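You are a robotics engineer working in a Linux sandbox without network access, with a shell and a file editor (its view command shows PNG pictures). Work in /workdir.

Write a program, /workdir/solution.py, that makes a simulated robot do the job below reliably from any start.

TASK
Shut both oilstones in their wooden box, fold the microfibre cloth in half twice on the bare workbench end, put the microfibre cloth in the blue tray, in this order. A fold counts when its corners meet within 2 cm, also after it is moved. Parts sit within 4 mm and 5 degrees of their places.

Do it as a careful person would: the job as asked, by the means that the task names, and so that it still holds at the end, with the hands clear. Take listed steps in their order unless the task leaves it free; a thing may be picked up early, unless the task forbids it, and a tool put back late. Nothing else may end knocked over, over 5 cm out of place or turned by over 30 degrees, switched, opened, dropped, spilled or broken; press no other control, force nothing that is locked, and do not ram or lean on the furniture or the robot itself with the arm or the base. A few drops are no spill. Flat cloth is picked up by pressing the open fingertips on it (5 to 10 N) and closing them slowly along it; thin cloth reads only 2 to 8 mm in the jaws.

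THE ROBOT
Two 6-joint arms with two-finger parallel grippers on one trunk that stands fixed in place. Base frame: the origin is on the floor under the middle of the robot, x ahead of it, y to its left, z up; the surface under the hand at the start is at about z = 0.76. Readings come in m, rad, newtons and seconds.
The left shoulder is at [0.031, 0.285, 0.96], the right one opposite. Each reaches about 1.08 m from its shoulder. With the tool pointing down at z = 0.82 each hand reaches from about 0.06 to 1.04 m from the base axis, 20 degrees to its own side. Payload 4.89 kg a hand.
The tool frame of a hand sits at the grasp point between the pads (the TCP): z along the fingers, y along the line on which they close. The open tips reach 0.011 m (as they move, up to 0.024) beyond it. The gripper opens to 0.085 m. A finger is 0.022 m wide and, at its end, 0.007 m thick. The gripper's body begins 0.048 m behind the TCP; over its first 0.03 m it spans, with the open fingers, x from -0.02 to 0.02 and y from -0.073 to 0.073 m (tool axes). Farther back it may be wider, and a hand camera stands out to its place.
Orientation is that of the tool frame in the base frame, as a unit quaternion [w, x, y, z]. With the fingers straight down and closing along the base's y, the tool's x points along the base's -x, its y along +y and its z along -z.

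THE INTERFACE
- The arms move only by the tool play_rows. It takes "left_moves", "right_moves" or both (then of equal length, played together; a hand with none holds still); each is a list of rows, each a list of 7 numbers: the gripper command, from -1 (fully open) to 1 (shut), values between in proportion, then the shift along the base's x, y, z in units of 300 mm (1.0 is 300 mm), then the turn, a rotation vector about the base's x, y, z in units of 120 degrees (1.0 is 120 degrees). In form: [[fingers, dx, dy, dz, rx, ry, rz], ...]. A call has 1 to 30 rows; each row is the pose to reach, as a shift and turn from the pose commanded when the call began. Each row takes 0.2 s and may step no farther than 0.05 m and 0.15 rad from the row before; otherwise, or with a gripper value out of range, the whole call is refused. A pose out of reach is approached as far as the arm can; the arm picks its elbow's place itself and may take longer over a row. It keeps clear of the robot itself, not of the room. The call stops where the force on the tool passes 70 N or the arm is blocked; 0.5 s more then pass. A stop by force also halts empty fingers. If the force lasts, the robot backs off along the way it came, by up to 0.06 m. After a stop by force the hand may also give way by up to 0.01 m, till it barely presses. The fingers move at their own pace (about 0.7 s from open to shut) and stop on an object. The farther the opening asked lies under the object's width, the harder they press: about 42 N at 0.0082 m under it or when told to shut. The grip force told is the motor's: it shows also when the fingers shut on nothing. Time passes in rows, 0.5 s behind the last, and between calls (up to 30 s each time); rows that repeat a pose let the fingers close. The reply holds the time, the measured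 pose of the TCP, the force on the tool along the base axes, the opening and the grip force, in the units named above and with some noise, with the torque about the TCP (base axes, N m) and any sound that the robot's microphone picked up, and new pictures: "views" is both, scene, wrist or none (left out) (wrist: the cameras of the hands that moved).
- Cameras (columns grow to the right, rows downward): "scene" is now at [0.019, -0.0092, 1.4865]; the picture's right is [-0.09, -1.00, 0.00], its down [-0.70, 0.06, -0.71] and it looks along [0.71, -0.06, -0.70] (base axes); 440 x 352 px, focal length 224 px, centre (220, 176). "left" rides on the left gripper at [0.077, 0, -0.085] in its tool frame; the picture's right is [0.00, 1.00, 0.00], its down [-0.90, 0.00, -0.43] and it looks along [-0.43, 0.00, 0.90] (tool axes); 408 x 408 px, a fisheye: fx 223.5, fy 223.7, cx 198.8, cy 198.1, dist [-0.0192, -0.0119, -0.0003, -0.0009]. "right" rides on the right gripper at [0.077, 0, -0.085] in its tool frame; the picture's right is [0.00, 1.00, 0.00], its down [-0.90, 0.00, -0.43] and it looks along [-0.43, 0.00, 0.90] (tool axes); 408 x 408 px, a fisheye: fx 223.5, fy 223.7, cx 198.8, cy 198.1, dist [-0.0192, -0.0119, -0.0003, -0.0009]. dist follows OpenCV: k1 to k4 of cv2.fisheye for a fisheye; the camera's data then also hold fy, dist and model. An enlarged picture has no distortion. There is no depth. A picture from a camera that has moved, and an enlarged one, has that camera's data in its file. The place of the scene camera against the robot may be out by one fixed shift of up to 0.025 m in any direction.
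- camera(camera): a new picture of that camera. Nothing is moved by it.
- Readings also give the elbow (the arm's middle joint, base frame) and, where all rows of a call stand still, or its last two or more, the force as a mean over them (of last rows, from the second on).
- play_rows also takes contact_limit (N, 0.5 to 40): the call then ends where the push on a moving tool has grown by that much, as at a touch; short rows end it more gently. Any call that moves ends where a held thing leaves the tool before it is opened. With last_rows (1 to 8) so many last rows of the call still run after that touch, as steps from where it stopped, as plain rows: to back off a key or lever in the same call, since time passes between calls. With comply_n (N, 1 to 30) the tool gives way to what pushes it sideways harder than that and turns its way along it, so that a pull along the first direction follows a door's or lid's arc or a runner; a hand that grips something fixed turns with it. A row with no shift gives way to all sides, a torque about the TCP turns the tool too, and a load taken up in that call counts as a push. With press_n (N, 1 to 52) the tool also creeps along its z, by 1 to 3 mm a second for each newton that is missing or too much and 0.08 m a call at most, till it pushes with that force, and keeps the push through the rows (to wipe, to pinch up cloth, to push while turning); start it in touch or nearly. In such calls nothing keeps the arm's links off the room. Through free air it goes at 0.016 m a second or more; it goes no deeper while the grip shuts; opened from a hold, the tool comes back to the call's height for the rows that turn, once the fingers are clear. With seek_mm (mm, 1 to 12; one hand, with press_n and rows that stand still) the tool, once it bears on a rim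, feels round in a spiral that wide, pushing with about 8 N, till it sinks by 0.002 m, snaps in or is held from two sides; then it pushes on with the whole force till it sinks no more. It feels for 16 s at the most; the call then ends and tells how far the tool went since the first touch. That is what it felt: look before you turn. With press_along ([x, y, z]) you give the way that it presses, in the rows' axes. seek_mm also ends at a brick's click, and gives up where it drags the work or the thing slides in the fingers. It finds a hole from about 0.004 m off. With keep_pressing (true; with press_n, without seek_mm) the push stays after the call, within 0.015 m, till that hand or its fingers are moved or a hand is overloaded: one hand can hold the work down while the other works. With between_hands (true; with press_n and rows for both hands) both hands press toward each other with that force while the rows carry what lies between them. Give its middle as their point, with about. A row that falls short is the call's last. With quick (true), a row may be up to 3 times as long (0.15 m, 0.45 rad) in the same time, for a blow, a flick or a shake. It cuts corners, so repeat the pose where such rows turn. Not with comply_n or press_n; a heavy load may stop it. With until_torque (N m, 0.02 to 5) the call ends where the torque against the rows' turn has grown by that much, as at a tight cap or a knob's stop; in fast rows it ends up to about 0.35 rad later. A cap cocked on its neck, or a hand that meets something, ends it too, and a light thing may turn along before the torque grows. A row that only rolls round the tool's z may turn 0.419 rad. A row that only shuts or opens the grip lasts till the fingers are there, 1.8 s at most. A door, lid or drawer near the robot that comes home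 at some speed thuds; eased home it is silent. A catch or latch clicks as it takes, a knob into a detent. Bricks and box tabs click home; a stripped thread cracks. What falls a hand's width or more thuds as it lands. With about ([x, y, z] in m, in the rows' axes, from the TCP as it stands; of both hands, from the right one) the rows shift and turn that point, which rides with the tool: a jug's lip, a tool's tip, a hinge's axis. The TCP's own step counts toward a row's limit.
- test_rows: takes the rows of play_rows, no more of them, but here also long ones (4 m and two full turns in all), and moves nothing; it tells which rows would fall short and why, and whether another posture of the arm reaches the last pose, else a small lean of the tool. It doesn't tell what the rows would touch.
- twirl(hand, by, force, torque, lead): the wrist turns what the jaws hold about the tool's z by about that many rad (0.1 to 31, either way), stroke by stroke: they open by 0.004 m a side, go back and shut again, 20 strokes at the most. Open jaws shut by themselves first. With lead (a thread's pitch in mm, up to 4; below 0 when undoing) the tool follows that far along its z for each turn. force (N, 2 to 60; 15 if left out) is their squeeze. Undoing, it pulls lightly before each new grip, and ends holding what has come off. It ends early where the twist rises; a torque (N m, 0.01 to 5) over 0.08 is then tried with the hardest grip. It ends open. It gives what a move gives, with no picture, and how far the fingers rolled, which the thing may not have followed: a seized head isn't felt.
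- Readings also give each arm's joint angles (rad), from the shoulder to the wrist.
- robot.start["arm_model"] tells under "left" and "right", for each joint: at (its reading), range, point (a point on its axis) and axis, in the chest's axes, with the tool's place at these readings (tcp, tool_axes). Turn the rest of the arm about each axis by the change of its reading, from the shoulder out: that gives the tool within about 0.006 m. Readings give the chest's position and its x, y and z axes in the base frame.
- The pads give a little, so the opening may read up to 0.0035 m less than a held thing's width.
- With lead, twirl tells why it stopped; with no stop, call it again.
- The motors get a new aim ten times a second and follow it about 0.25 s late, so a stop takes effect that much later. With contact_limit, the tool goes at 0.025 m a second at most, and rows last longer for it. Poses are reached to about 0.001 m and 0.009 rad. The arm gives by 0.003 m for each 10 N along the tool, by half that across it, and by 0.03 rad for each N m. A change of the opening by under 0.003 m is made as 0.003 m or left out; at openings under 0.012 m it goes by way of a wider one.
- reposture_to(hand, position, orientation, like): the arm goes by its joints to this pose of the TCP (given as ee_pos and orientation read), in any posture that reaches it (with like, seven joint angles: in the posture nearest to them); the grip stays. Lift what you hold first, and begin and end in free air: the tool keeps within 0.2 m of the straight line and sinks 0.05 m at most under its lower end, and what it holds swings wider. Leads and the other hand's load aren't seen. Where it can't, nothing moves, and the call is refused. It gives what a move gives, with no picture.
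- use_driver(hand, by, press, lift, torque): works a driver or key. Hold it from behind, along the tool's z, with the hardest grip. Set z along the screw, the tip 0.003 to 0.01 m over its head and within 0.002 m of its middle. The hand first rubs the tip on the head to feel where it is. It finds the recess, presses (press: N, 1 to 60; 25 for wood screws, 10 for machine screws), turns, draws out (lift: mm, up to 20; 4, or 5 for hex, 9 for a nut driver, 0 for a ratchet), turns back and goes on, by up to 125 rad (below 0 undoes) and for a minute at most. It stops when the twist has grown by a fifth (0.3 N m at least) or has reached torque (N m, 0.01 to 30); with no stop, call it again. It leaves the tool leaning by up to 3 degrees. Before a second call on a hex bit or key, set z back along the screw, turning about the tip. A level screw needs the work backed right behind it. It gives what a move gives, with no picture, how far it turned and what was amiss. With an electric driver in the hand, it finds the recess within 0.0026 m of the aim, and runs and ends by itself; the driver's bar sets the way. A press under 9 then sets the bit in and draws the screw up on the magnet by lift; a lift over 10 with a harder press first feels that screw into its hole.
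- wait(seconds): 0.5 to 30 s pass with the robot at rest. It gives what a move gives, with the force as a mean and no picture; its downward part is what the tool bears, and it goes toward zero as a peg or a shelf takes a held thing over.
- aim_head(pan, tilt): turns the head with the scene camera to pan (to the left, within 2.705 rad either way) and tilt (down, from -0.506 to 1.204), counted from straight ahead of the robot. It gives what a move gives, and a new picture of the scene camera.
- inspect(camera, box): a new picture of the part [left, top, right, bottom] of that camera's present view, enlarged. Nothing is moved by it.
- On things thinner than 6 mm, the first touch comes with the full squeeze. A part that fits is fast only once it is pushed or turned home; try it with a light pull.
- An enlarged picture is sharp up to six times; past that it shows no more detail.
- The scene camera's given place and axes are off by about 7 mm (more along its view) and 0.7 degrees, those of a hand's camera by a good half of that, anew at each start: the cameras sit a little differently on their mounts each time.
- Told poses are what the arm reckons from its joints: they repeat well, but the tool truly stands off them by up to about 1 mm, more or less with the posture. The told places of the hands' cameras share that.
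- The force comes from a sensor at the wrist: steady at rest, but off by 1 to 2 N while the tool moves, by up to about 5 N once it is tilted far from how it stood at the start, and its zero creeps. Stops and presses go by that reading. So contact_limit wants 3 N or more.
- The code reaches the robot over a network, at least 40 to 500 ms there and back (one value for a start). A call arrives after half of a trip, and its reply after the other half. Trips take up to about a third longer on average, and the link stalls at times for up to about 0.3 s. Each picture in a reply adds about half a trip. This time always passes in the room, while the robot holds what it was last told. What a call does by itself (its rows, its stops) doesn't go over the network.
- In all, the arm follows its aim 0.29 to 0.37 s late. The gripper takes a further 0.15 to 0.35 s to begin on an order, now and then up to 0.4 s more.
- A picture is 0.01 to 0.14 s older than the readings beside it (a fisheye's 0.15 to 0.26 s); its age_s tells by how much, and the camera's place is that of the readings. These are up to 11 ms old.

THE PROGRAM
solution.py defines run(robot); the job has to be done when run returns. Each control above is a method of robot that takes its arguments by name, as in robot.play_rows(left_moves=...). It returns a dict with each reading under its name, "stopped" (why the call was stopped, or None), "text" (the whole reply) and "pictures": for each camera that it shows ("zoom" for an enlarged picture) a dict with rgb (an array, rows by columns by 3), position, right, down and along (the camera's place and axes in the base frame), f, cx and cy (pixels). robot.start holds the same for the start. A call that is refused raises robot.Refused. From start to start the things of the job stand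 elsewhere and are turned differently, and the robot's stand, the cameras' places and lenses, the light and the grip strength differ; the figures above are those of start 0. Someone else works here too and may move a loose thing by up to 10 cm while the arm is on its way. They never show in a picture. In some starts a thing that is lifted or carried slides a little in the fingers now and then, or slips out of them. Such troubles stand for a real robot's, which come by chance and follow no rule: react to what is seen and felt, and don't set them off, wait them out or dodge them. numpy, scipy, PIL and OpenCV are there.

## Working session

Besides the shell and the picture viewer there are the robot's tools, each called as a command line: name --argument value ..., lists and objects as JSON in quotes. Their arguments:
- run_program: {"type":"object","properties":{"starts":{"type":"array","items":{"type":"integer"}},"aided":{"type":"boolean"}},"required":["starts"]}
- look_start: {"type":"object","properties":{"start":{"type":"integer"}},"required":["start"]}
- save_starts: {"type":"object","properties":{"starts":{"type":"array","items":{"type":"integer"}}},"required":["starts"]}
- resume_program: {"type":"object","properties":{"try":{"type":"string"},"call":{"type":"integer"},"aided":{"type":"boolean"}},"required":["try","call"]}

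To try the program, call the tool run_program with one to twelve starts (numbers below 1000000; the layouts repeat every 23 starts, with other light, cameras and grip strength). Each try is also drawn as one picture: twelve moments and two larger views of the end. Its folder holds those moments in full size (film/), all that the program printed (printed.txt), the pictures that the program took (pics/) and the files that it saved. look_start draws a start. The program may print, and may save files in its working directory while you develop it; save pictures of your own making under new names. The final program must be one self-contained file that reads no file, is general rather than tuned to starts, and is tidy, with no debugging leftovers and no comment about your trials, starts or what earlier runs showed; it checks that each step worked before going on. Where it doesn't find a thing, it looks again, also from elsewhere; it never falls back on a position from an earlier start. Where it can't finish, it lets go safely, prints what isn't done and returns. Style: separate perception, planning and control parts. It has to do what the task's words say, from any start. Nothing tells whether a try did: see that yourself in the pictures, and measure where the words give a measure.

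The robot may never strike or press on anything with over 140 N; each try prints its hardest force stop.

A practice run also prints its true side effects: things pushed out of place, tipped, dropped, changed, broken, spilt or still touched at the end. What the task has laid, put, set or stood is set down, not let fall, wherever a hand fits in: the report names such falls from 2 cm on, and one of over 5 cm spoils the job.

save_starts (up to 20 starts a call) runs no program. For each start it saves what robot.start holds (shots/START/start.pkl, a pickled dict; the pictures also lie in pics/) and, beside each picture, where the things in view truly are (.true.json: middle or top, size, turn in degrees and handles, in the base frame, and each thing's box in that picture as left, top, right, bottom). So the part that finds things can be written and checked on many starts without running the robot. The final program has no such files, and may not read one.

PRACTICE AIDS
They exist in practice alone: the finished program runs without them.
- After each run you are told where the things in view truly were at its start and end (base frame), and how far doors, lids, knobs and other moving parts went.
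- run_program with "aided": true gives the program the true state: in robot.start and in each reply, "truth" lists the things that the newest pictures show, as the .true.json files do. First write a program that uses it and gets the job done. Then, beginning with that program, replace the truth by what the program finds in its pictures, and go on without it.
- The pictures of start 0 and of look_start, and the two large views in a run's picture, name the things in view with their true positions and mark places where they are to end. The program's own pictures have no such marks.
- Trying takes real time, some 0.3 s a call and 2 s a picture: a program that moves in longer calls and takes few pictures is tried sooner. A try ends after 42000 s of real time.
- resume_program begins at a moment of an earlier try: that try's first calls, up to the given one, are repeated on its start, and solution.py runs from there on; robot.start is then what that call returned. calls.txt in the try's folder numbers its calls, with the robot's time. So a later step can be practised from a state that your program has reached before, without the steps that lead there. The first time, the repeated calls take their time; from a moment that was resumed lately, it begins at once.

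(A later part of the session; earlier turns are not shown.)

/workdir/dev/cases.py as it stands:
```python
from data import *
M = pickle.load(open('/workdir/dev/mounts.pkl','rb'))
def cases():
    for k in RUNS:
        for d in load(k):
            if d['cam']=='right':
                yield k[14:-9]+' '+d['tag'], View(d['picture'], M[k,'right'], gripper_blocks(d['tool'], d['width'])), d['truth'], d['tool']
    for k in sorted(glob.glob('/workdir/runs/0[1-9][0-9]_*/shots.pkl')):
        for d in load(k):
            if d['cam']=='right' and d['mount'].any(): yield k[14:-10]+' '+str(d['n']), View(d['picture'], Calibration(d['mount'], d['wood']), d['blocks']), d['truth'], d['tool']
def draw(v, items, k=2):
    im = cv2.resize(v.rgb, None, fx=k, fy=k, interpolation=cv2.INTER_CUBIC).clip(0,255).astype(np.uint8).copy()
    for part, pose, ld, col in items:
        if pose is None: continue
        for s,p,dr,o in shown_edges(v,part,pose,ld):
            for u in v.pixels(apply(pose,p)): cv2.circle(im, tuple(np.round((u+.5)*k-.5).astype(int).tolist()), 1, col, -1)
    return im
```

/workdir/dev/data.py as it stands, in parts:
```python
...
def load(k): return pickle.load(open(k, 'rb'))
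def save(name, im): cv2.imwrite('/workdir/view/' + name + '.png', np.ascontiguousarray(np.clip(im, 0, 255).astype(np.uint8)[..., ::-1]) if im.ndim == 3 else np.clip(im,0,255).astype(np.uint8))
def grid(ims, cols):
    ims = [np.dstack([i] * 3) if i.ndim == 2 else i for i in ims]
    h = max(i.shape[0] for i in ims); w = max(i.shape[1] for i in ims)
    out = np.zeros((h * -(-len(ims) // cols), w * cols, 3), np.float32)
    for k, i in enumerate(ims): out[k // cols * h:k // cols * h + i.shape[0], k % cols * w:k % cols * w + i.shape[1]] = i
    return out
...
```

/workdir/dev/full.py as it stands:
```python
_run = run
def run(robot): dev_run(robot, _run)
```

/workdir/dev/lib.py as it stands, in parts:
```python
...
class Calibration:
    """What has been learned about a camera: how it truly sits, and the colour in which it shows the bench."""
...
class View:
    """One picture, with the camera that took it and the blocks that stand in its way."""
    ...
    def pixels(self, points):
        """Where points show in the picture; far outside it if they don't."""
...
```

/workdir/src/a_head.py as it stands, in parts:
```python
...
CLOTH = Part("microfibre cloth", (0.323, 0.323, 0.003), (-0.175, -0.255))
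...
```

```bash
cd /workdir; cat src/e1_plan.py; cat dev/sum.sh dev/rep.sh dev/t_off.py; cat src/*.py dev/devlog.py dev/full.py > solution.py; python -c "import solution"; rm -f log.txt
```

```text
# ================================================================ planning

def route(poses, step):
    """Tool poses along straight legs through the given ones, no more than a step apart."""
    stops = [tool_coordinates(pose) for pose in poses]
    path = []
    for start, end in zip(stops, stops[1:]):
        change = end - start
        count = int(max(np.linalg.norm(change[:3]) / step, np.linalg.norm(change[3:]) / 0.13)) + 1
        for k in range(1, count + 1):
            at = start + change * k / count
            path.append(tool_pose(at[:3], at[3], at[4:]))
    return path


class Arm:
    """What an arm can reach, and how far its wrist stands out to the side."""

    def __init__(self, start, hand):
        model = start["arm_model"][hand]
        points, axes = np.array(model["point"]), np.array(model["axis"])
        links = points[3] - points[1], points[4] - points[3]
        self.side = SIDE[hand]
        self.shoulder = np.array(start["chest position"]) + points[0]
        self.length = sum(np.linalg.norm(np.cross(link, axes[1])) for link in links)
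        self.offset = (points[6] - points[0]) @ axes[1]
        self.wrist_length = abs((points[6] - points[5]) @ axes[5])
        self.hand_length = abs((np.array(model["tcp"]) - points[5]) @ axes[6])
        self.known_free = self.side * self.wrist(tool_pose(start[f"{hand}_ee_pos"], 0.0))[1]

    def outward(self, point):
        return bearing(point - self.shoulder)

    def wrist(self, pose):
        """Where the forearm ends for a pose of the tool."""
        flange = pose[:3, 3] - self.hand_length * pose[:3, 2]
        pan = self.outward(flange) - np.arcsin(self.offset / max(np.hypot(*(flange - self.shoulder)[:2]), 0.2))
        across = direction(pan + np.pi / 2)
        return flange - self.offset * across - self.wrist_length * unit(np.cross(pose[:3, 2], across))

    def spare(self, pose):
        """By how much the arm stays short of being straight."""
        return self.length - np.linalg.norm(self.wrist(pose) - self.shoulder)

    def sticks_out(self, pose):
        """How much farther to the side, where a wall may be, the wrist is than it has to be or has been."""
        upright = self.side * self.wrist(tool_pose(pose[:3, 3], 0.0))[1]
        return max(self.side * self.wrist(pose)[1] - max(upright, self.known_free), 0.0)

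    def leaning(self, pose, lean, about):
        return turned(pose, lean * direction(self.outward(about) - np.pi / 2), about)

    def lean_needed(self, pose, about, spare):
        for lean in np.radians(np.arange(0.0, 45.0, 0.5)):
            if self.spare(self.leaning(pose, lean, about)) >= spare:
                return lean
        raise Trouble("it lies out of reach")

    def within(self, pose, about=None, spare=0.006):
        """The pose, leaning outward about a point no more than the arm needs to get there."""
        about = pose[:3, 3] if about is None else about
        return self.leaning(pose, self.lean_needed(pose, about, spare), about)


def hold_on(part, lean):
    """The tool's pose in the frame of a part that it holds across the width, leaning along the length."""
    tips = (part.size[2] - part.grip_depth + 0.011 * np.sin(lean)) * UP
    return turned(tool_pose(tips + fingertip(part.size[1]) * UP, 0.0), (0.0, -lean, 0.0), tips)


def awkwardness(arm, tool):
    """A cost for having the tool at a pose where it should not have to lean any further."""
    point = tool[:3, 3]
    twist = abs(tool_coordinates(tool)[3] - arm.outward(point))
    return (5 * arm.lean_needed(tool, point, 0.003) + 40 * arm.sticks_out(tool)
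            + 0.02 * twist + 10 * max(twist - 2.2, 0.0))


def plan_hold(arm, part, source, target):
    """Which way round to take a part and to put it down, and how to hold it: (source, target, hold)."""
    def cost(choice):
        start, end, lean = choice
        hold = hold_on(part, lean)
        return lean + awkwardness(arm, start @ hold) + awkwardness(arm, shifted(end @ hold, 0.015 * UP))

    start, end, lean = min(product(both_ways(source), both_ways(target), np.radians(range(0, 18, 2))), key=cost)
    return start, end, hold_on(part, lean)


def viewpoint(arm, point, height, yaw):
    """The tool's pose that has its camera at a height over the bench, with a point in the clear part of the picture."""
    position = np.array([*point[:2], BENCH + height - CAMERA[2]]) + (CAMERA[0] - 0.12 * height) * direction(yaw)
    return arm.within(tool_pose(position, yaw), spare=0.015)


def search_views(arm, point, yaw, height):
    """Where to look for a thing from, and how widely: straight above, then higher, then from around."""
    yield viewpoint(arm, point, height, yaw), 1.5 * height
    yield viewpoint(arm, point, height + 0.10, 0.0), 0.6
    for dx, dy, turn in ((-0.10, 0.10, 0.5), (0.08, 0.12, -0.5), (-0.12, 0.0, 0.0), (0.0, 0.0, 1.2)):
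        yield viewpoint(arm, point + (dx, -arm.side * dy, 0.0), height + 0.04, -arm.side * turn), 0.7


def calibration_poses(arm, centre):
    """Poses over a point, or as near to it as is handy, that differ in place, height and yaw."""
    centre = centre - max(np.hypot(*(centre - arm.shoulder)[:2]) - 0.78, 0.0) * direction(arm.outward(centre))
    return [arm.within(tool_pose((centre[0] + dx, centre[1] + arm.side * dy, BENCH + 0.16 + dz), -arm.side * yaw))
            for dx, dy, dz, yaw in ((0.0, 0.06, 0.08, 0.0), (0.02, -0.02, 0.0, 1.2),
                                    (0.10, -0.04, 0.05, 0.0), (0.02, 0.04, 0.0, -1.2))]


#!/bin/bash
# troubles and fold results of a run
for d in /workdir/runs/$1_start*; do echo "== $(basename $d) $(grep -h DONE $d/log.txt)"
grep -E "TROUBLE|EXCEPTION|STOP|TEXT|MISS| None" $d/log.txt | grep -v "TRUE None" | grep -v "ERR None" | cut -c1-${2:-150}
grep outline $d/log.txt | sed -E 's/outline (cloth )?//; s/\(\[\[.*sides., //; s/\(.scores., //; s/\(.TRUE., \[\[.*\]\], / /' ; done
#!/bin/bash
# brief report of a run's logs
for d in /workdir/runs/$1_start*; do echo "== $(basename $d) $(grep -h DONE $d/log.txt) $(grep -c '^\[' $d/log.txt) shots"; grep -E "$2" $d/log.txt | cut -c1-${3:-190}; done
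from data import *
import re,ast
for k in sorted(glob.glob(f'/workdir/runs/{sys.argv[1]}_*/log.txt')):
    o=k[18:-8].ljust(10); seen=set()
    L=[l for l in open(k) if l.startswith('outline') and 'TRUE' in l and 'sides' in l]
    for n,l in enumerate(L):
        K=np.array(ast.literal_eval(re.search(r"'TRUE', (\[\[.*?\]\])",l).group(1)),float)[:,:2]
        C=np.array(ast.literal_eval(re.search(r"\((\[\[.*?\]\]), 'sides'",l).group(1)))
        P=pose_of(np.c_[C,np.zeros(4)]/1000); R=P[:2,:2]
        if np.linalg.norm(K[0]-K[3])>100: continue
        if np.linalg.norm(K[0]-K[1])>100:
            if 1 not in seen: o+=f" F1 {np.round((K[0]-K[3])@R).astype(int).tolist()} {np.round((K[1]-K[2])@R).astype(int).tolist()}".ljust(24); seen.add(1)
        elif 2 not in seen or n==len(L)-1:
            seen.add(2)
            v=(K[3]-C.mean(0))@R; q=int(np.round((np.arctan2(v[1],v[0])-np.pi/4)/(np.pi/2))); R=flat_pose((0,0,0),yaw_of(P)+q*np.pi/2)[:2,:2]
            o+=f" | {np.round((K[:3]-K[3])@R).astype(int).tolist()} max {max(np.linalg.norm(a-b) for a in K for b in K):.0f}".ljust(42)
    print(o)
```

run_program --starts '[14,16,12,1,11,0]' --aided true

```text
start 14: the program ran to its end; ended at 265 s after 132 calls; force stops 0; side effects: none; picture: runs/021_start14/film.png
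truly, at the start (base frame, m): wooden box middle [0.924, -0.155, 0.769], turned 7.0 degrees; long oilstone middle [0.963, -0.408, 0.776], turned 95.0 degrees; short oilstone middle [0.955, -0.305, 0.776], turned 95.0 degrees; wooden lid middle [0.86, -0.368, 0.775], turned 91.0 degrees; microfibre cloth middle [0.771, 0.129, 0.763], its own corners [[0.597, 0.29, 0.763], [0.612, -0.034, 0.764], [0.935, -0.025, 0.763], [0.92, 0.298, 0.765]], 100% lying open; bare workbench end top [0.76, -0.09, 0.76], turned -90.0 degrees; hone tray top [0.91, -0.361, 0.764], turned 93.0 degrees; blue tray middle [0.91, -0.361, 0.77], turned 93.0 degrees
truly, at the end (base frame, m): wooden box middle [0.924, -0.155, 0.769], turned 7.0 degrees; wooden lid middle [0.924, -0.156, 0.789], turned 7.0 degrees; microfibre cloth middle [0.911, -0.366, 0.777], its own corners [[0.844, -0.279, 0.774], [0.841, -0.276, 0.783], [0.852, -0.276, 0.788], [0.84, -0.282, 0.768]], 26% lying open; bare workbench end top [0.76, -0.09, 0.76], turned -90.0 degrees; hone tray top [0.91, -0.361, 0.764], turned 93.0 degrees
truly, parts that move: charger clip jaw turns from 0 (shut) to 22 (open) degrees: -0 at the start, -0 to -0 on the way, -0 at the end
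All done.

start 16: the program ran to its end; ended at 301 s after 149 calls; force stops 0; side effects: none; picture: runs/021_start16/film.png
truly, at the start (base frame, m): wooden box middle [0.935, -0.193, 0.769], turned -68.0 degrees; long oilstone middle [0.944, -0.47, 0.776], turned 93.0 degrees; short oilstone middle [0.94, -0.368, 0.776], turned 93.0 degrees; wooden lid middle [0.843, -0.428, 0.775], turned 89.0 degrees; microfibre cloth middle [0.796, 0.084, 0.763], its own corners [[0.617, 0.239, 0.763], [0.642, -0.084, 0.764], [0.965, -0.064, 0.763], [0.939, 0.257, 0.765]], 100% lying open; bare workbench end top [0.81, -0.14, 0.76], turned -90.0 degrees; hone tray top [0.893, -0.422, 0.764], turned 91.0 degrees
truly, at the end (base frame, m): wooden box middle [0.936, -0.195, 0.769], turned -67.0 degrees; wooden lid middle [0.937, -0.194, 0.789], turned 113.0 degrees; microfibre cloth middle [0.892, -0.428, 0.777], its own corners [[0.832, -0.335, 0.774], [0.825, -0.336, 0.78], [0.836, -0.336, 0.788], [0.827, -0.339, 0.768]], 26% lying open; bare workbench end top [0.81, -0.14, 0.76], turned -90.0 degrees; hone tray top [0.893, -0.422, 0.764], turned 91.0 degrees
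truly, parts that move: charger clip jaw turns from 0 (shut) to 22 (open) degrees: -0 at the start, -0 to -0 on the way, -0 at the end
All done.

start 12: the program ran to its end; ended at 278 s after 145 calls; force stops 0; side effects: none; picture: runs/021_start12/film.png
truly, at the start (base frame, m): wooden box middle [0.897, -0.137, 0.769], turned -12.0 degrees; long oilstone middle [0.875, -0.343, 0.776], turned -168.0 degrees; short oilstone middle [0.774, -0.363, 0.776], turned -168.0 degrees; wooden lid middle [0.848, -0.45, 0.775], turned -172.0 degrees; microfibre cloth middle [0.805, 0.072, 0.763], its own corners [[0.63, 0.232, 0.763], [0.647, -0.091, 0.764], [0.97, -0.081, 0.763], [0.953, 0.241, 0.765]], 100% lying open; bare workbench end top [0.76, -0.14, 0.76], turned -90.0 degrees; hone tray top [0.835, -0.401, 0.764], turned -170.0 degrees; charger clip jaw middle [0.86, 0.32, 0.772], turned to -0.0 degrees (shut 0.0, open 22.0); blue tray middle [0.835, -0.401, 0.77], turned -170.0 degrees; charger clip middle [0.861, 0.317, 0.766], turned -80.0 degrees; charger lead middle [0.832, 0.433, 0.786]
truly, at the end (base frame, m): wooden box middle [0.898, -0.137, 0.769], turned -12.0 degrees; wooden lid middle [0.898, -0.137, 0.789], turned 168.0 degrees; microfibre cloth middle [0.832, -0.404, 0.777], its own corners [[0.899, -0.311, 0.773], [0.894, -0.309, 0.78], [0.894, -0.319, 0.789], [0.898, -0.317, 0.768]], 26% lying open; bare workbench end top [0.76, -0.14, 0.76], turned -90.0 degrees; hone tray top [0.835, -0.401, 0.764], turned -170.0 degrees; charger lead middle [0.832, 0.433, 0.786]; old water pump middle [0.765, 0.611, 0.84], turned -90.0 degrees; blue tray middle [0.835, -0.401, 0.77], turned -170.0 degrees
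truly, parts that move: charger clip jaw turns from 0 (shut) to 22 (open) degrees: -0 at the start, -0 to -0 on the way, -0 at the end
All done.

start 1: the program ran to its end; ended at 288 s after 132 calls; force stops 0; side effects: none; picture: runs/021_start1/film.png
truly, at the start (base frame, m): wooden box middle [0.862, -0.157, 0.769], turned -32.0 degrees; long oilstone middle [0.715, -0.328, 0.776], turned -176.0 degrees; short oilstone middle [0.612, -0.335, 0.776], turned -176.0 degrees; wooden lid middle [0.674, -0.43, 0.775], turned -180.0 degrees; microfibre cloth middle [0.752, 0.061, 0.763], its own corners [[0.606, 0.246, 0.763], [0.571, -0.076, 0.764], [0.887, -0.117, 0.766], [0.926, 0.204, 0.765]], 100% lying open; bare workbench end top [0.71, -0.14, 0.76], turned -90.0 degrees; hone tray top [0.667, -0.38, 0.764], turned -178.0 degrees; blue tray middle [0.667, -0.38, 0.77], turned -178.0 degrees
truly, at the end (base frame, m): wooden box middle [0.862, -0.157, 0.769], turned -32.0 degrees; wooden lid middle [0.862, -0.157, 0.789], turned 149.0 degrees; microfibre cloth middle [0.663, -0.386, 0.777], its own corners [[0.74, -0.303, 0.775], [0.741, -0.304, 0.782], [0.742, -0.313, 0.788], [0.735, -0.308, 0.768]], 26% lying open; bare workbench end top [0.71, -0.14, 0.76], turned -90.0 degrees; hone tray top [0.667, -0.38, 0.764], turned -178.0 degrees; blue tray middle [0.667, -0.38, 0.77], turned -178.0 degrees; charger lead middle [0.782, 0.433, 0.786]; charger clip jaw middle [0.81, 0.32, 0.772], turned to -0.0 degrees (shut 0.0, open 22.0); old water pump middle [0.715, 0.611, 0.84], turned -90.0 degrees; charger clip middle [0.811, 0.317, 0.766], turned -80.0 degrees
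truly, parts that move: charger clip jaw turns from 0 (shut) to 22 (open) degrees: -0 at the start, -0 to -0 on the way, -0 at the end
All done.

start 11: the program ran to its end; ended at 313 s after 151 calls; force stops 0; side effects: none; picture: runs/021_start11/film.png
truly, at the start (base frame, m): wooden box middle [0.913, -0.071, 0.769], turned -75.0 degrees; long oilstone middle [0.664, -0.268, 0.776], turned -87.0 degrees; short oilstone middle [0.668, -0.371, 0.776], turned -87.0 degrees; wooden lid middle [0.765, -0.311, 0.775], turned -91.0 degrees; microfibre cloth middle [0.817, 0.199, 0.763], its own corners [[0.643, 0.36, 0.763], [0.658, 0.037, 0.764], [0.981, 0.045, 0.763], [0.966, 0.367, 0.765]], 100% lying open; bare workbench end top [0.76, -0.04, 0.76], turned -90.0 degrees; hone tray top [0.715, -0.317, 0.764], turned -89.0 degrees; blue tray middle [0.715, -0.317, 0.77], turned -89.0 degrees
truly, at the end (base frame, m): wooden box middle [0.914, -0.072, 0.769], turned -75.0 degrees; wooden lid middle [0.913, -0.072, 0.789], turned -74.0 degrees; microfibre cloth middle [0.71, -0.32, 0.777], its own corners [[0.803, -0.249, 0.779], [0.779, -0.234, 0.778], [0.78, -0.244, 0.786], [0.8, -0.251, 0.769]], 28% lying open; bare workbench end top [0.76, -0.04, 0.76], turned -90.0 degrees; hone tray top [0.715, -0.317, 0.764], turned -89.0 degrees; blue tray middle [0.715, -0.317, 0.77], turned -89.0 degrees
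truly, parts that move: charger clip jaw turns from 0 (shut) to 22 (open) degrees: -0 at the start, -0 to -0 on the way, -0 at the end
All done.

start 0: the program ran to its end; ended at 337 s after 146 calls; force stops 0; side effects: none; picture: runs/021_start0/film.png
truly, at the start (base frame, m): wooden box middle [0.885, -0.12, 0.769], turned 80.0 degrees; long oilstone middle [0.643, -0.265, 0.776], turned -89.0 degrees; short oilstone middle [0.644, -0.368, 0.776], turned -89.0 degrees; wooden lid middle [0.743, -0.312, 0.775], turned -93.0 degrees; microfibre cloth middle [0.773, 0.162, 0.763], its own corners [[0.605, 0.329, 0.763], [0.608, 0.005, 0.764], [0.931, 0.002, 0.763], [0.927, 0.325, 0.765]], 100% lying open; bare workbench end top [0.71, -0.04, 0.76], turned -90.0 degrees; hone tray top [0.693, -0.316, 0.764], turned -91.0 degrees; blue tray middle [0.693, -0.316, 0.77], turned -91.0 degrees
truly, at the end (base frame, m): wooden box middle [0.886, -0.12, 0.769], turned 80.0 degrees; wooden lid middle [0.886, -0.12, 0.789], turned -100.0 degrees; microfibre cloth middle [0.689, -0.321, 0.777], its own corners [[0.772, -0.241, 0.775], [0.773, -0.245, 0.781], [0.775, -0.256, 0.788], [0.769, -0.247, 0.768]], 26% lying open; bare workbench end top [0.71, -0.04, 0.76], turned -90.0 degrees; hone tray top [0.693, -0.316, 0.764], turned -91.0 degrees; blue tray middle [0.693, -0.316, 0.77], turned -91.0 degrees; charger clip jaw middle [0.81, 0.419, 0.772], turned to -0.0 degrees (shut 0.0, open 22.0); charger clip middle [0.811, 0.417, 0.766], turned -80.0 degrees; charger lead middle [0.782, 0.533, 0.786]
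truly, parts that move: charger clip jaw turns from 0 (shut) to 22 (open) degrees: -0 at the start, -0 to -0 on the way, -0 at the end
All done.
```

```bash
cd /workdir; bash dev/sum.sh 021; cd dev; python t_off.py 021; grep -vE "^(spot|\[|take|   held|  over|  down|check)" ../runs/021_start11/log.txt | cut -c1-330
```

```text
== 021_start0 DONE 333.2
  STOP 56 stopped in row 5 (right hand): the held thing left the tool; the commanded pose is now the measured one
TROUBLE the wooden lid was lost or held up on its way
outline None ('TRUE', [[772, -241, 15], [773, -245, 21], [775, -256, 28], [769, -247, 8]], [6, 11, 4, 10, 15, 4])
outline None ('TRUE', [[772, -241, 15], [773, -245, 21], [775, -256, 28], [769, -247, 8]], [6, 11, 4, 10, 15, 4])
outline None ('TRUE', [[772, -241, 15], [773, -245, 21], [775, -256, 28], [769, -247, 8]], [6, 11, 4, 10, 15, 4])
microfibre cloth [325.0, 325.5, 324.7, 326.2]) (0.62, 0.82))  [322, 323, 324, 323, 461, 451])
folded once [327.0, 161.2, 325.6, 161.4]) (0.61, 0.86))  [6, 7, 322, 323, 329, 316])
folded twice [162.2, 169.5, 163.6, 162.9]) (0.68, 0.9))  [5, 9, 2, 6, 11, 3])
folded twice [163.5, 172.3, 165.8, 166.6]) (0.53, 0.91))  [5, 9, 2, 6, 11, 3])
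None  [6, 11, 4, 10, 15, 4])
None  [6, 11, 4, 10, 15, 4])
None  [6, 11, 4, 10, 15, 4])
folded twice [166.5, 169.2, 174.1, 163.7]) (0.61, 0.86))  [6, 11, 4, 10, 15, 4])
== 021_start1 DONE 284.5
microfibre cloth [326.0, 324.6, 334.7, 327.7]) (0.7, 0.85))  [322, 318, 323, 322, 458, 452])
folded once [328.8, 163.0, 324.5, 160.8]) (0.75, 0.86))  [6, 7, 322, 323, 329, 316])
folded twice [162.0, 170.1, 161.2, 164.1]) (0.73, 0.85))  [6, 8, 1, 3, 9, 6])
folded twice [163.0, 171.8, 162.3, 163.0]) (0.66, 0.91))  [6, 8, 1, 3, 9, 6])
folded twice [172.7, 172.5, 168.6, 168.0]) (0.61, 0.95))  [7, 9, 1, 8, 10, 7])
== 021_start11 DONE 309.9
outline None ('TRUE', [[803, -249, 19], [779, -234, 18], [780, -244, 26], [800, -251, 9]], [3, 10, 28, 21, 23, 27])
microfibre cloth [326.6, 326.6, 326.6, 327.7]) (0.55, 0.83))  [323, 323, 323, 322, 462, 451])
folded once [328.4, 162.8, 326.0, 158.9]) (0.63, 0.83))  [5, 7, 321, 323, 328, 316])
folded twice [158.4, 167.1, 170.1, 182.0]) (0.65, 0.84))  [5, 9, 27, 25, 24, 29])
folded twice [157.4, 171.6, 170.2, 164.4]) (0.28, 0.85))  [5, 9, 27, 25, 24, 29])
None  [3, 10, 28, 21, 23, 27])
folded twice [161.5, 166.1, 173.0, 186.8]) (0.56, 0.86))  [3, 10, 28, 21, 23, 27])
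== 021_start12 DONE 274.6
  STOP 23 stopped in row 5 (right hand): the held thing left the tool; the commanded pose is now the measured one
TROUBLE the long oilstone was lost or held up on its way
microfibre cloth [324.9, 326.2, 323.8, 328.1]) (0.69, 0.84))  [323, 323, 323, 322, 462, 451])
folded once [327.3, 163.9, 328.6, 160.9]) (0.65, 0.84))  [8, 10, 320, 322, 330, 312])
folded twice [161.9, 168.3, 163.9, 159.4]) (0.74, 0.87))  [8, 8, 3, 5, 9, 10])
folded twice [160.9, 171.0, 166.3, 159.9]) (0.6, 0.88))  [8, 8, 3, 5, 9, 10])
folded twice [158.4, 169.0, 169.5, 163.9]) (0.43, 0.93))  [6, 10, 5, 4, 9, 8])
== 021_start14 DONE 261.1
microfibre cloth [325.6, 326.0, 324.6, 328.9]) (0.74, 0.88))  [323, 323, 324, 323, 462, 452])
folded once [329.8, 163.5, 326.9, 158.9]) (0.69, 0.88))  [9, 9, 322, 322, 331, 313])
folded twice [161.9, 171.0, 165.2, 161.9]) (0.71, 0.87))  [6, 8, 4, 2, 4, 10])
folded twice [162.8, 173.3, 166.4, 161.9]) (0.66, 0.89))  [6, 8, 4, 2, 4, 10])
folded twice [166.0, 169.8, 165.8, 165.7]) (0.72, 0.95))  [4, 11, 4, 13, 8, 6])
== 021_start16 DONE 297.2
microfibre cloth [326.4, 329.7, 326.1, 329.1]) (0.69, 0.88))  [322, 323, 323, 322, 461, 452])
folded once [329.2, 162.8, 325.9, 160.0]) (0.71, 0.9))  [7, 7, 322, 323, 330, 315])
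folded twice [166.9, 173.0, 167.0, 155.2]) (0.58, 0.83))  [6, 44, 10, 28, 35, 16])
folded twice [165.9, 173.1, 166.6, 155.0]) (0.6, 0.89))  [6, 44, 10, 28, 35, 16])
folded twice [170.6, 175.8, 167.0, 164.9]) (0.5, 0.96))  [6, 11, 7, 9, 4, 3])
start0     F1 [0, 6] [0, 7]        | [[2, 5], [1, 3], [3, -6]] max 11        | [[3, 6], [4, 2], [7, -9]] max 15       
start1     F1 [1, 6] [2, 7]        | [[3, 6], [4, 5], [2, -3]] max 9         | [[5, 5], [6, 4], [7, -5]] max 10       
start11    F1 [-1, 5] [2, 7]       | [[1, 5], [-22, 20], [-23, 11]] max 30   | [[3, 2], [-21, 17], [-20, 7]] max 28   
start12    F1 [3, 8] [5, 10]       | [[3, 8], [0, 10], [-5, 2]] max 10       | [[2, 6], [-3, 9], [-4, -1]] max 10     
start14    F1 [-2, 9] [4, 9]       | [[2, 6], [2, 10], [0, 2]] max 10        | [[4, -4], [6, 0], [8, -11]] max 13     
start16    F1 [2, 7] [1, 8]        | [[3, 6], [1, 16], [-10, -27]] max 44    | [[5, -4], [3, 3], [5, -8]] max 11      
cal right [3.4, 5.1, -2.8, -7.1, -5.5, -6.0] [0.05 0.19]
STEP find the things 14 28.3
STEP put the long oilstone in the box 31 62.2
STEP put the short oilstone in the box 67 128.1
STEP shut the box 84 162.6
cal left [-0.2, 5.9, -2.4, 8.0, 4.0, 0.3] [0.13 0.22]
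outline microfibre cloth ([[640.3, 361.4], [655.9, 35.2], [982.3, 43.2], [967.9, 369.5]], 'sides', [326.6, 326.6, 326.6, 327.7]) ('scores', (0.55, 0.83)) ('TRUE', [[643, 360, 3], [658, 37, 4], [981, 45, 3], [966, 367, 5]], [323, 323, 323, 322, 462, 451])
  sight left 0 ([640.8, 361.1], [0.5, -0.3], 'ERR', [[-2.2, 1.1]]) ('scores', (0.84, 0.89))
  sight right 1 ([654.4, 36.2], [-1.5, 1.0], 'ERR', [[-3.6, -0.8]]) ('scores', (0.81, 0.88))
  touch left 3.8
  touch right 3.1
  sight left 0 ([640.4, 363.1], [0.1, 1.7], 'ERR', [[-2.6, 3.1]]) ('scores', (0.81, 0.87))
  sight right 1 ([655.4, 37.2], [-0.5, 2.0], 'ERR', [[-2.6, 0.2]]) ('scores', (0.79, 0.89))
  pinched [4.0, 6.0]
  carried [4.0, 6.0]
  carried [4.0, 6.0]
  sight left 3 ([793.4, 364.7], [-2.0, 1.4], 'ERR', [[3.4, 0.7]]) ('scores', (0.83, 0.88))
  sight right 2 ([808.7, 39.0], [-1.1, 2.0], 'ERR', [[2.7, -2.0]]) ('scores', (0.85, 0.89))
  carried [4.0, 6.0]
  no microfibre cloth ('scores', (0.01, 0.83))
outline cloth folded once ([[631.6, 354.3], [650.4, 26.5], [812.3, 43.7], [789.9, 368.9]], 'sides', [328.4, 162.8, 326.0, 158.9]) ('scores', (0.63, 0.83)) ('TRUE', [[789, 369, 16], [810, 48, 11], [809, 41, 3], [790, 364, 5]], [5, 7, 321, 323, 328, 316])
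  sight left 2 ([814.3, 41.9], [2.0, -1.7], 'ERR', [[4.3, -6.1], [5.3, 0.9]]) ('scores', (0.72, 0.84))
  touch left 6.2
  sight left 2 ([815.4, 41.0], [3.1, -2.7], 'ERR', [[5.4, -7.0], [6.4, 0.0]]) ('scores', (0.34, 0.81))
  pinched [8.0]
  carried [7.6]
  sight left 3 ([775.7, 352.5], [-15.4, -0.5], 'ERR', [[-15.3, -2.5], [-16.3, 2.5]]) ('scores', (0.13, 0.85))
  carried [7.6]
  no microfibre cloth ('scores', (0.0, 0.8))
  no cloth folded once ('scores', (0.01, 0.83))
outline cloth folded twice ([[610.5, 336.5], [644.8, 181.8], [810.8, 201.3], [789.4, 370.0]], 'sides', [158.4, 167.1, 170.1, 182.0]) ('scores', (0.65, 0.84)) ('TRUE', [[792, 356, 16], [767, 367, 13], [768, 358, 22], [792, 351, 5]], [5, 9, 27, 25, 24, 29])
STEP fold the cloth twice 129 263.2
outline cloth folded twice ([[629.1, 339.5], [644.8, 182.9], [815.4, 201.9], [790.7, 370.3]], 'sides', [157.4, 171.6, 170.2, 164.4]) ('scores', (0.28, 0.85)) ('TRUE', [[792, 356, 16], [767, 367, 13], [768, 358, 22], [792, 351, 5]], [5, 9, 27, 25, 24, 29])
in tray [[-77.1, 659.3], [-63.4, 502.5], [107.3, 519.3], [84.8, 688.0]]
  touch right 13.0
  sight right 1 ([643.2, 184.7], [-1.6, 1.8], 'ERR', []) ('scores', (0.59, 0.86))
  pinched [10.4]
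  carried [10.4]
  no cloth folded twice ('scores', (0.02, 0.91))
outline None ('TRUE', [[803, -249, 19], [779, -234, 18], [780, -244, 26], [800, -251, 9]], [3, 10, 28, 21, 23, 27])
outline cloth folded twice ([[620.0, -236.3], [626.9, -397.6], [792.8, -404.5], [806.8, -232.1]], 'sides', [161.5, 166.1, 173.0, 186.8]) ('scores', (0.56, 0.86)) ('TRUE', [[803, -249, 19], [779, -234, 18], [780, -244, 26], [800, -251, 9]], [3, 10, 28, 21, 23, 27])
in tray [[-94.3, 82.4], [-88.9, -79.0], [76.9, -87.4], [92.5, 84.9]]
STEP put the cloth in the tray 150 309.9
DONE 309.9
```

View /workdir/runs/021_start11/film.png

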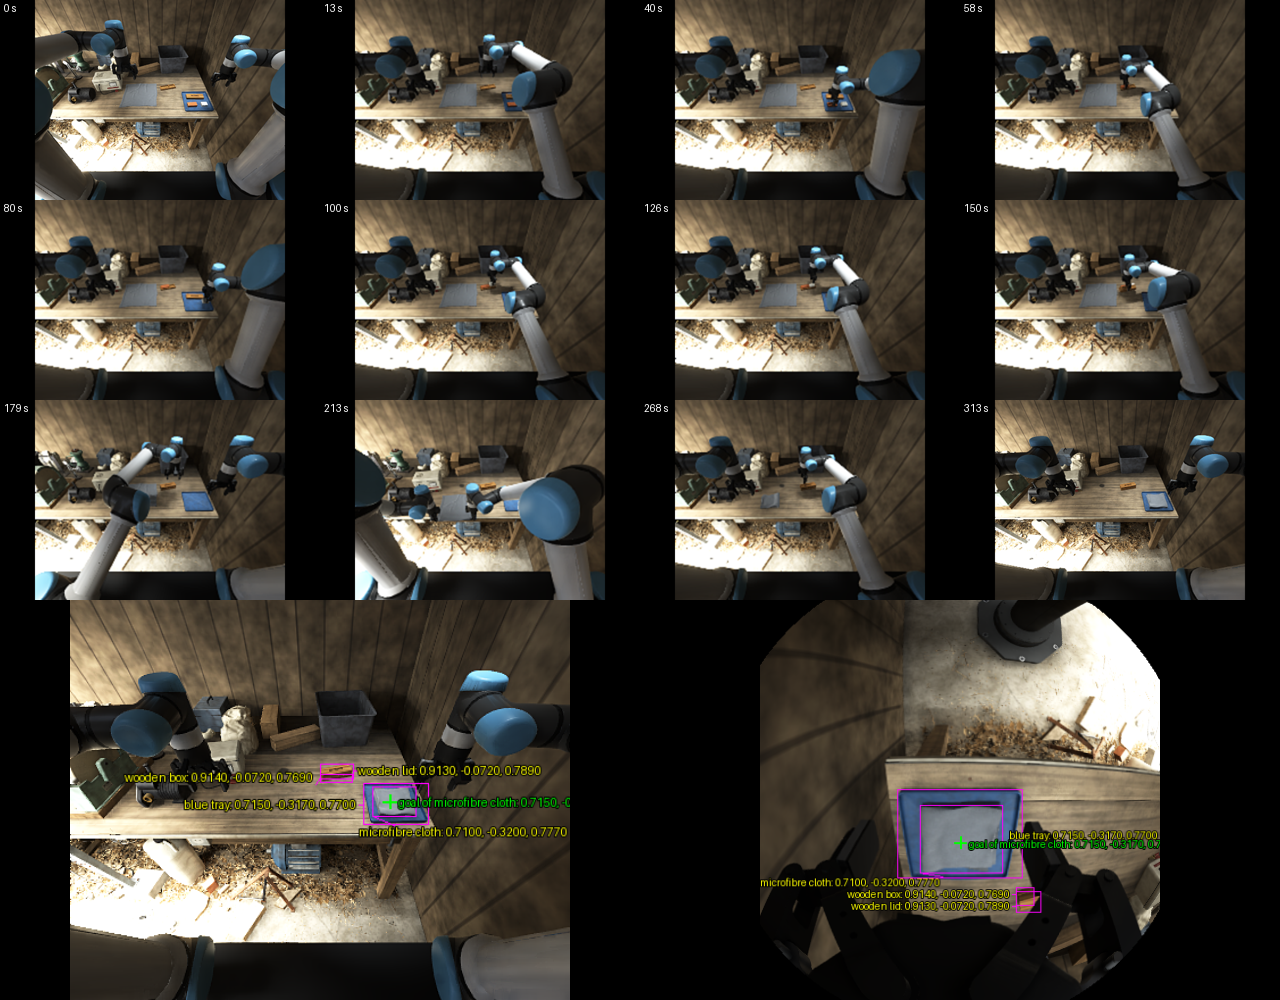

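```bash
cd /workdir; grep -n -B1 -E "sight left 3|outline cloth folded twice" runs/021_start11/log.txt | cut -c1-120; echo; grep -n -B1 -E "sight left [23]|outline cloth folded twice|outline cloth folded once|touch|pinched" runs/021_start16/log.txt | cut -c1-330; cat dev/sh.py; cat dev/data.py; echo; grep -n -B1 -E "outline None|no cloth" runs/021_start0/log.txt | cut -c1-150
```

```text
89-[107 left t=216.6]
90:  sight left 3 ([793.4, 364.7], [-2.0, 1.4], 'ERR', [[3.4, 0.7]]) ('scores', (0.83, 0.88))
--
104-[122 left t=248.3]
105:  sight left 3 ([775.7, 352.5], [-15.4, -0.5], 'ERR', [[-15.3, -2.5], [-16.3, 2.5]]) ('scores', (0.13, 0.85))
--
109-  no cloth folded once ('scores', (0.01, 0.83))
110:outline cloth folded twice ([[610.5, 336.5], [644.8, 181.8], [810.8, 201.3], [789.4, 370.0]], 'sides', [158.4, 167.1
--
116-[135 right t=277.2]
117:outline cloth folded twice ([[629.1, 339.5], [644.8, 182.9], [815.4, 201.9], [790.7, 370.3]], 'sides', [157.4, 171.6
--
129-[150 right t=309.9]
130:outline cloth folded twice ([[620.0, -236.3], [626.9, -397.6], [792.8, -404.5], [806.8, -232.1]], 'sides', [161.5, 1

79-  sight right 1 ([641.3, -84.7], [1.4, 0.2], 'ERR', [[-0.7, -0.7]]) ('scores', (0.87, 0.93))
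80:  touch left 3.5
81:  touch right 3.8
--
85-  sight right 1 ([640.3, -83.8], [0.4, 1.1], 'ERR', [[-2.7, 0.2]]) ('scores', (0.59, 0.9))
86:  pinched [7.3, 7.3]
--
89-[107 left t=204.8]
90:  sight left 3 ([809.1, 251.2], [-3.9, -0.1], 'ERR', [[3.1, 2.2]]) ('scores', (0.83, 0.88))
--
95-  no microfibre cloth ('scores', (0.01, 0.9))
96:outline cloth folded once ([[649.2, 237.2], [675.8, -90.9], [837.0, -68.4], [808.1, 256.3]], 'sides', [329.2, 162.8, 325.9, 160.0]) ('scores', (0.71, 0.9)) ('TRUE', [[807, 256, 15], [834, -65, 15], [834, -73, 3], [806, 249, 5]], [7, 7, 322, 323, 330, 315])
97-[116 left t=223.1]
98:  sight left 2 ([840.9, -64.8], [3.8, 3.6], 'ERR', [[6.9, 0.2], [6.9, 8.2]]) ('scores', (0.77, 0.85))
99:  touch left 6.0
100-[119 left t=227.5]
101:  sight left 2 ([842.3, -65.7], [5.2, 2.6], 'ERR', [[9.3, -0.7], [8.3, 7.3]]) ('scores', (0.45, 0.65))
102:  pinched [6.5]
--
104-[122 left t=236.0]
105:  sight left 3 ([814.3, 242.0], [4.6, 1.7], 'ERR', [[5.3, 2.0], [5.3, 8.0]]) ('scores', (0.5, 0.82))
--
109-  no cloth folded once ('scores', (0.02, 0.83))
110:outline cloth folded twice ([[651.7, 241.6], [664.4, 75.3], [836.8, 89.4], [806.5, 253.6]], 'sides', [166.9, 173.0, 167.0, 155.2]) ('scores', (0.58, 0.83)) ('TRUE', [[810, 243, 10], [807, 253, 15], [801, 209, 56], [808, 237, 4]], [6, 44, 10, 28, 35, 16])
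--
116-[135 right t=263.4]
117:outline cloth folded twice ([[652.7, 240.5], [666.1, 75.1], [838.8, 87.4], [807.4, 251.0]], 'sides', [165.9, 173.1, 166.6, 155.0]) ('scores', (0.6, 0.89)) ('TRUE', [[810, 243, 10], [807, 253, 15], [801, 209, 56], [808, 237, 4]], [6, 44, 10, 28, 35, 16])
118-in tray [[-224.8, 670.8], [-215.6, 505.1], [-42.6, 513.0], [-69.9, 677.4]]
119:  touch right 12.1
--
121-  sight right 1 ([666.0, 77.0], [-0.2, 1.9], 'ERR', []) ('scores', (0.73, 0.9))
122:  pinched [10.7]
--
126-[148 right t=297.2]
127:outline cloth folded twice ([[788.6, -491.3], [954.6, -530.4], [990.0, -358.3], [825.3, -330.5]], 'sides', [170.6, 175.8, 167.0, 164.9]) ('scores', (0.5, 0.96)) ('TRUE', [[832, -335, 14], [825, -336, 20], [836, -336, 28], [827, -339, 8]], [6, 11, 7, 9, 4, 3])
# usage: sh.py run n[:PART] ... : draws shots with true (green) outlines
from cases import *
import sys
S={d['n']:d for d in load(f'/workdir/runs/{sys.argv[1]}/shots.pkl')}
k=float(sys.argv[2]); ims=[]
def view(d): return View(d['picture'],Calibration(d['mount'],d['wood']),d['blocks'])
for a in sys.argv[3:]:
    n,*ps=a.split(':'); d=S[int(n)]
    ims.append(draw(view(d),[(globals()[p],true_pose(d['truth'],globals()[p]),(),(0,255,0)) for p in ps],k))
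save('out',grid(ims,int(1640/408/k)))
import pickle, glob, sys, numpy as np, cv2
sys.path.insert(0, '/workdir/dev')
def build():
    src = ''.join(open(f).read() for f in sorted(glob.glob('/workdir/src/*.py')))
    open('/workdir/dev/lib.py', 'w').write(src)
build()
import lib
lib.log = lambda *a: None
lib.r = lambda *a: 0
from lib import *
RUNS = sorted(glob.glob('/workdir/runs/01[23]_*/data.pkl'))
def load(k): return pickle.load(open(k, 'rb'))
def save(name, im): cv2.imwrite('/workdir/view/' + name + '.png', np.ascontiguousarray(np.clip(im, 0, 255).astype(np.uint8)[..., ::-1]) if im.ndim == 3 else np.clip(im,0,255).astype(np.uint8))
def grid(ims, cols):
    ims = [np.dstack([i] * 3) if i.ndim == 2 else i for i in ims]
    h = max(i.shape[0] for i in ims); w = max(i.shape[1] for i in ims)
    out = np.zeros((h * -(-len(ims) // cols), w * cols, 3), np.float32)
    for k, i in enumerate(ims): out[k // cols * h:k // cols * h + i.shape[0], k % cols * w:k % cols * w + i.shape[1]] = i
    return out
def r(x, k=1000): return np.round(np.asarray(x) * k, 1).tolist()
def true_pose(truth, part):
    t = truth[part.name]
    return flat_pose([t['centre'][0], t['centre'][1], t['centre'][2] - part.size[2] / 2], np.radians(t['yaw']))

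104-  no microfibre cloth ('scores', (0.0, 0.17))
105:  no cloth folded once ('scores', (0.0, 0.85))
--
122-[139 right t=322.8]
123:  no cloth folded twice ('scores', (0.04, 0.85))
124:outline None ('TRUE', [[772, -241, 15], [773, -245, 21], [775, -256, 28], [769, -247, 8]], [6, 11, 4, 10, 15, 4])
125-[141 right t=325.8]
126:  no cloth folded twice ('scores', (0.06, 0.63))
127:outline None ('TRUE', [[772, -241, 15], [773, -245, 21], [775, -256, 28], [769, -247, 8]], [6, 11, 4, 10, 15, 4])
128-[143 right t=329.3]
129:  no cloth folded twice ('scores', (0.02, 0.55))
130:outline None ('TRUE', [[772, -241, 15], [773, -245, 21], [775, -256, 28], [769, -247, 8]], [6, 11, 4, 10, 15, 4])
```

```bash
cd /workdir/dev; cat > mv.py <<'E'
# usage: mv.py scale run:n ... : shows shots with true cloth corners
from cases import *
import sys
k=float(sys.argv[1]); ims=[]
for a in sys.argv[2:]:
    run,n=a.split(':'); d={d['n']:d for d in load(f'/workdir/runs/{run}/shots.pkl')}[int(n)]
    v=View(d['picture'],Calibration(d['mount'],d['wood']),d['blocks'])
    im=cv2.resize(v.rgb,None,fx=k,fy=k,interpolation=cv2.INTER_CUBIC)
    if CLOTH.name in d['truth']:
        for p in v.pixels(np.array(d['truth'][CLOTH.name]['own_corners'])):
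            cv2.circle(im,tuple(int(x) for x in (p+.5)*k),3,(0,255,0),1)
    ims.append(im)
save('out',grid(ims,int(1640/408/k)))
E
grep -n '^\[' ../runs/021_start16/log.txt | tail -12 | tr '\n' ' '; python mv.py 2 021_start11:122 021_start16:122 021_start16:127 021_start16:135
```

```text
91:[108 right t=204.8] 94:[114 left t=220.0] 97:[116 left t=223.1] 100:[119 left t=227.5] 104:[122 left t=236.0] 107:[128 left t=246.8] 112:[131 right t=254.7] 114:[133 right t=258.6] 116:[135 right t=263.4] 120:[139 right t=269.7] 124:[146 right t=295.3] 126:[148 right t=297.2] Traceback (most recent call last):
  File "/workdir/dev/mv.py", line 6, in <module>
    run,n=a.split(':'); d={d['n']:d for d in load(f'/workdir/runs/{run}/shots.pkl')}[int(n)]
                          ~~~~~~~~~~~~~~~~~~~~~~~~~~~~~~~~~~~~~~~~~~~~~~~~~~~~~~~~~~^^^^^^^^
KeyError: 127
```

View /workdir/view/out.png

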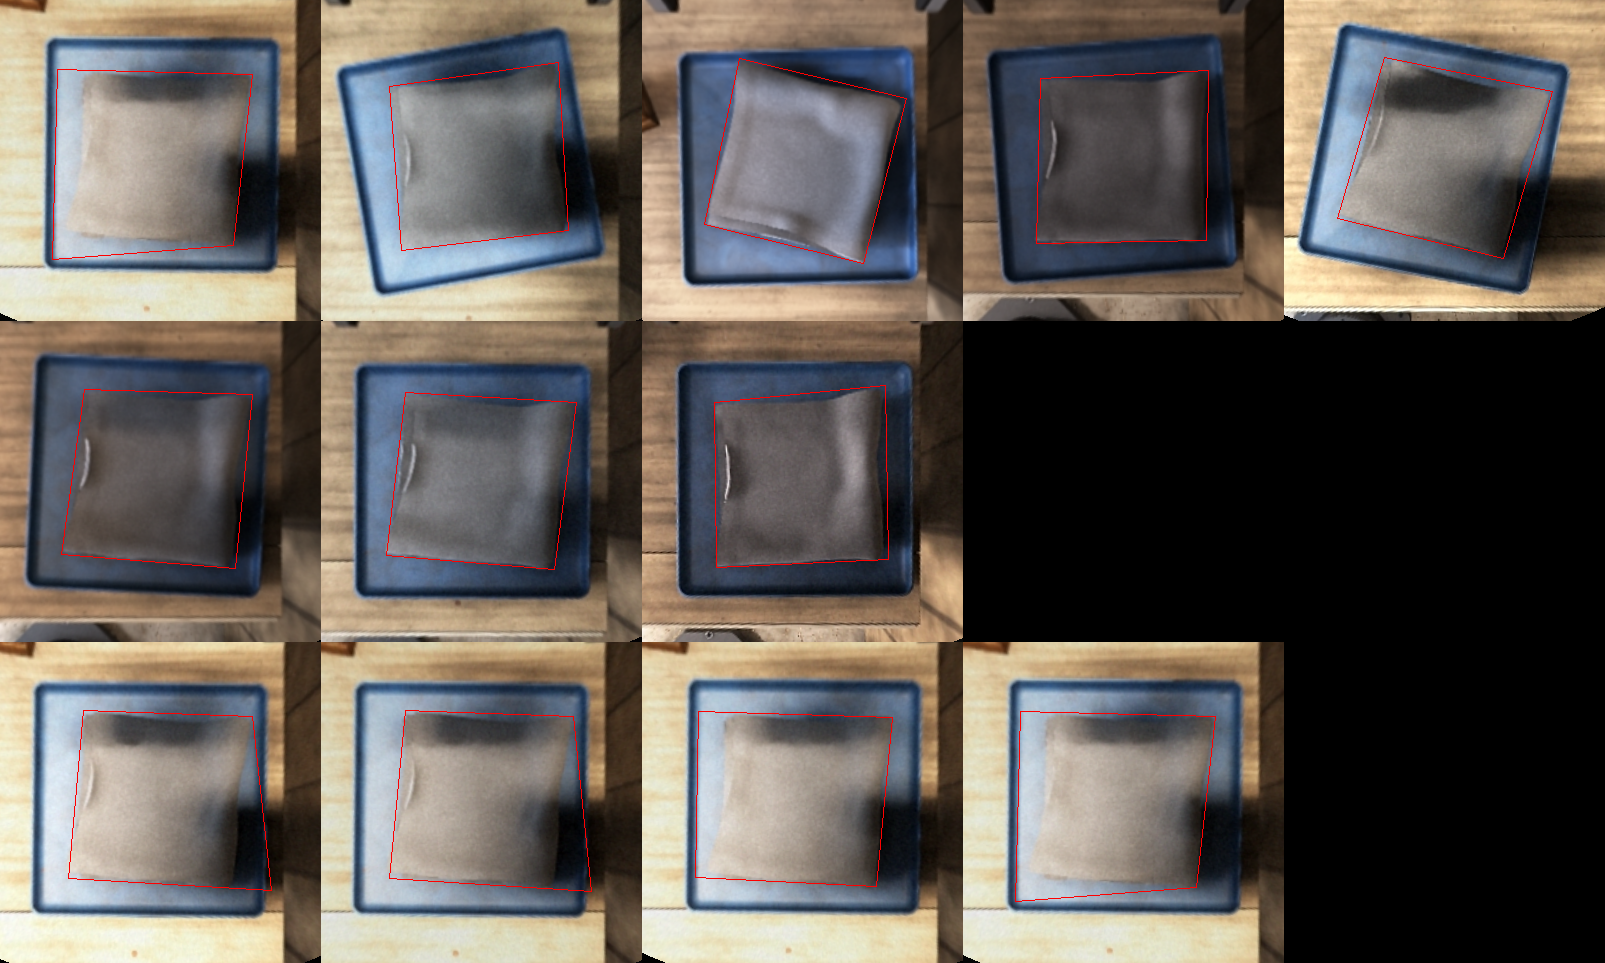

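```bash
cd /workdir/dev; python mv.py 2 021_start11:122 021_start16:122 021_start16:128 021_start16:135
```

```text
(no output)
```

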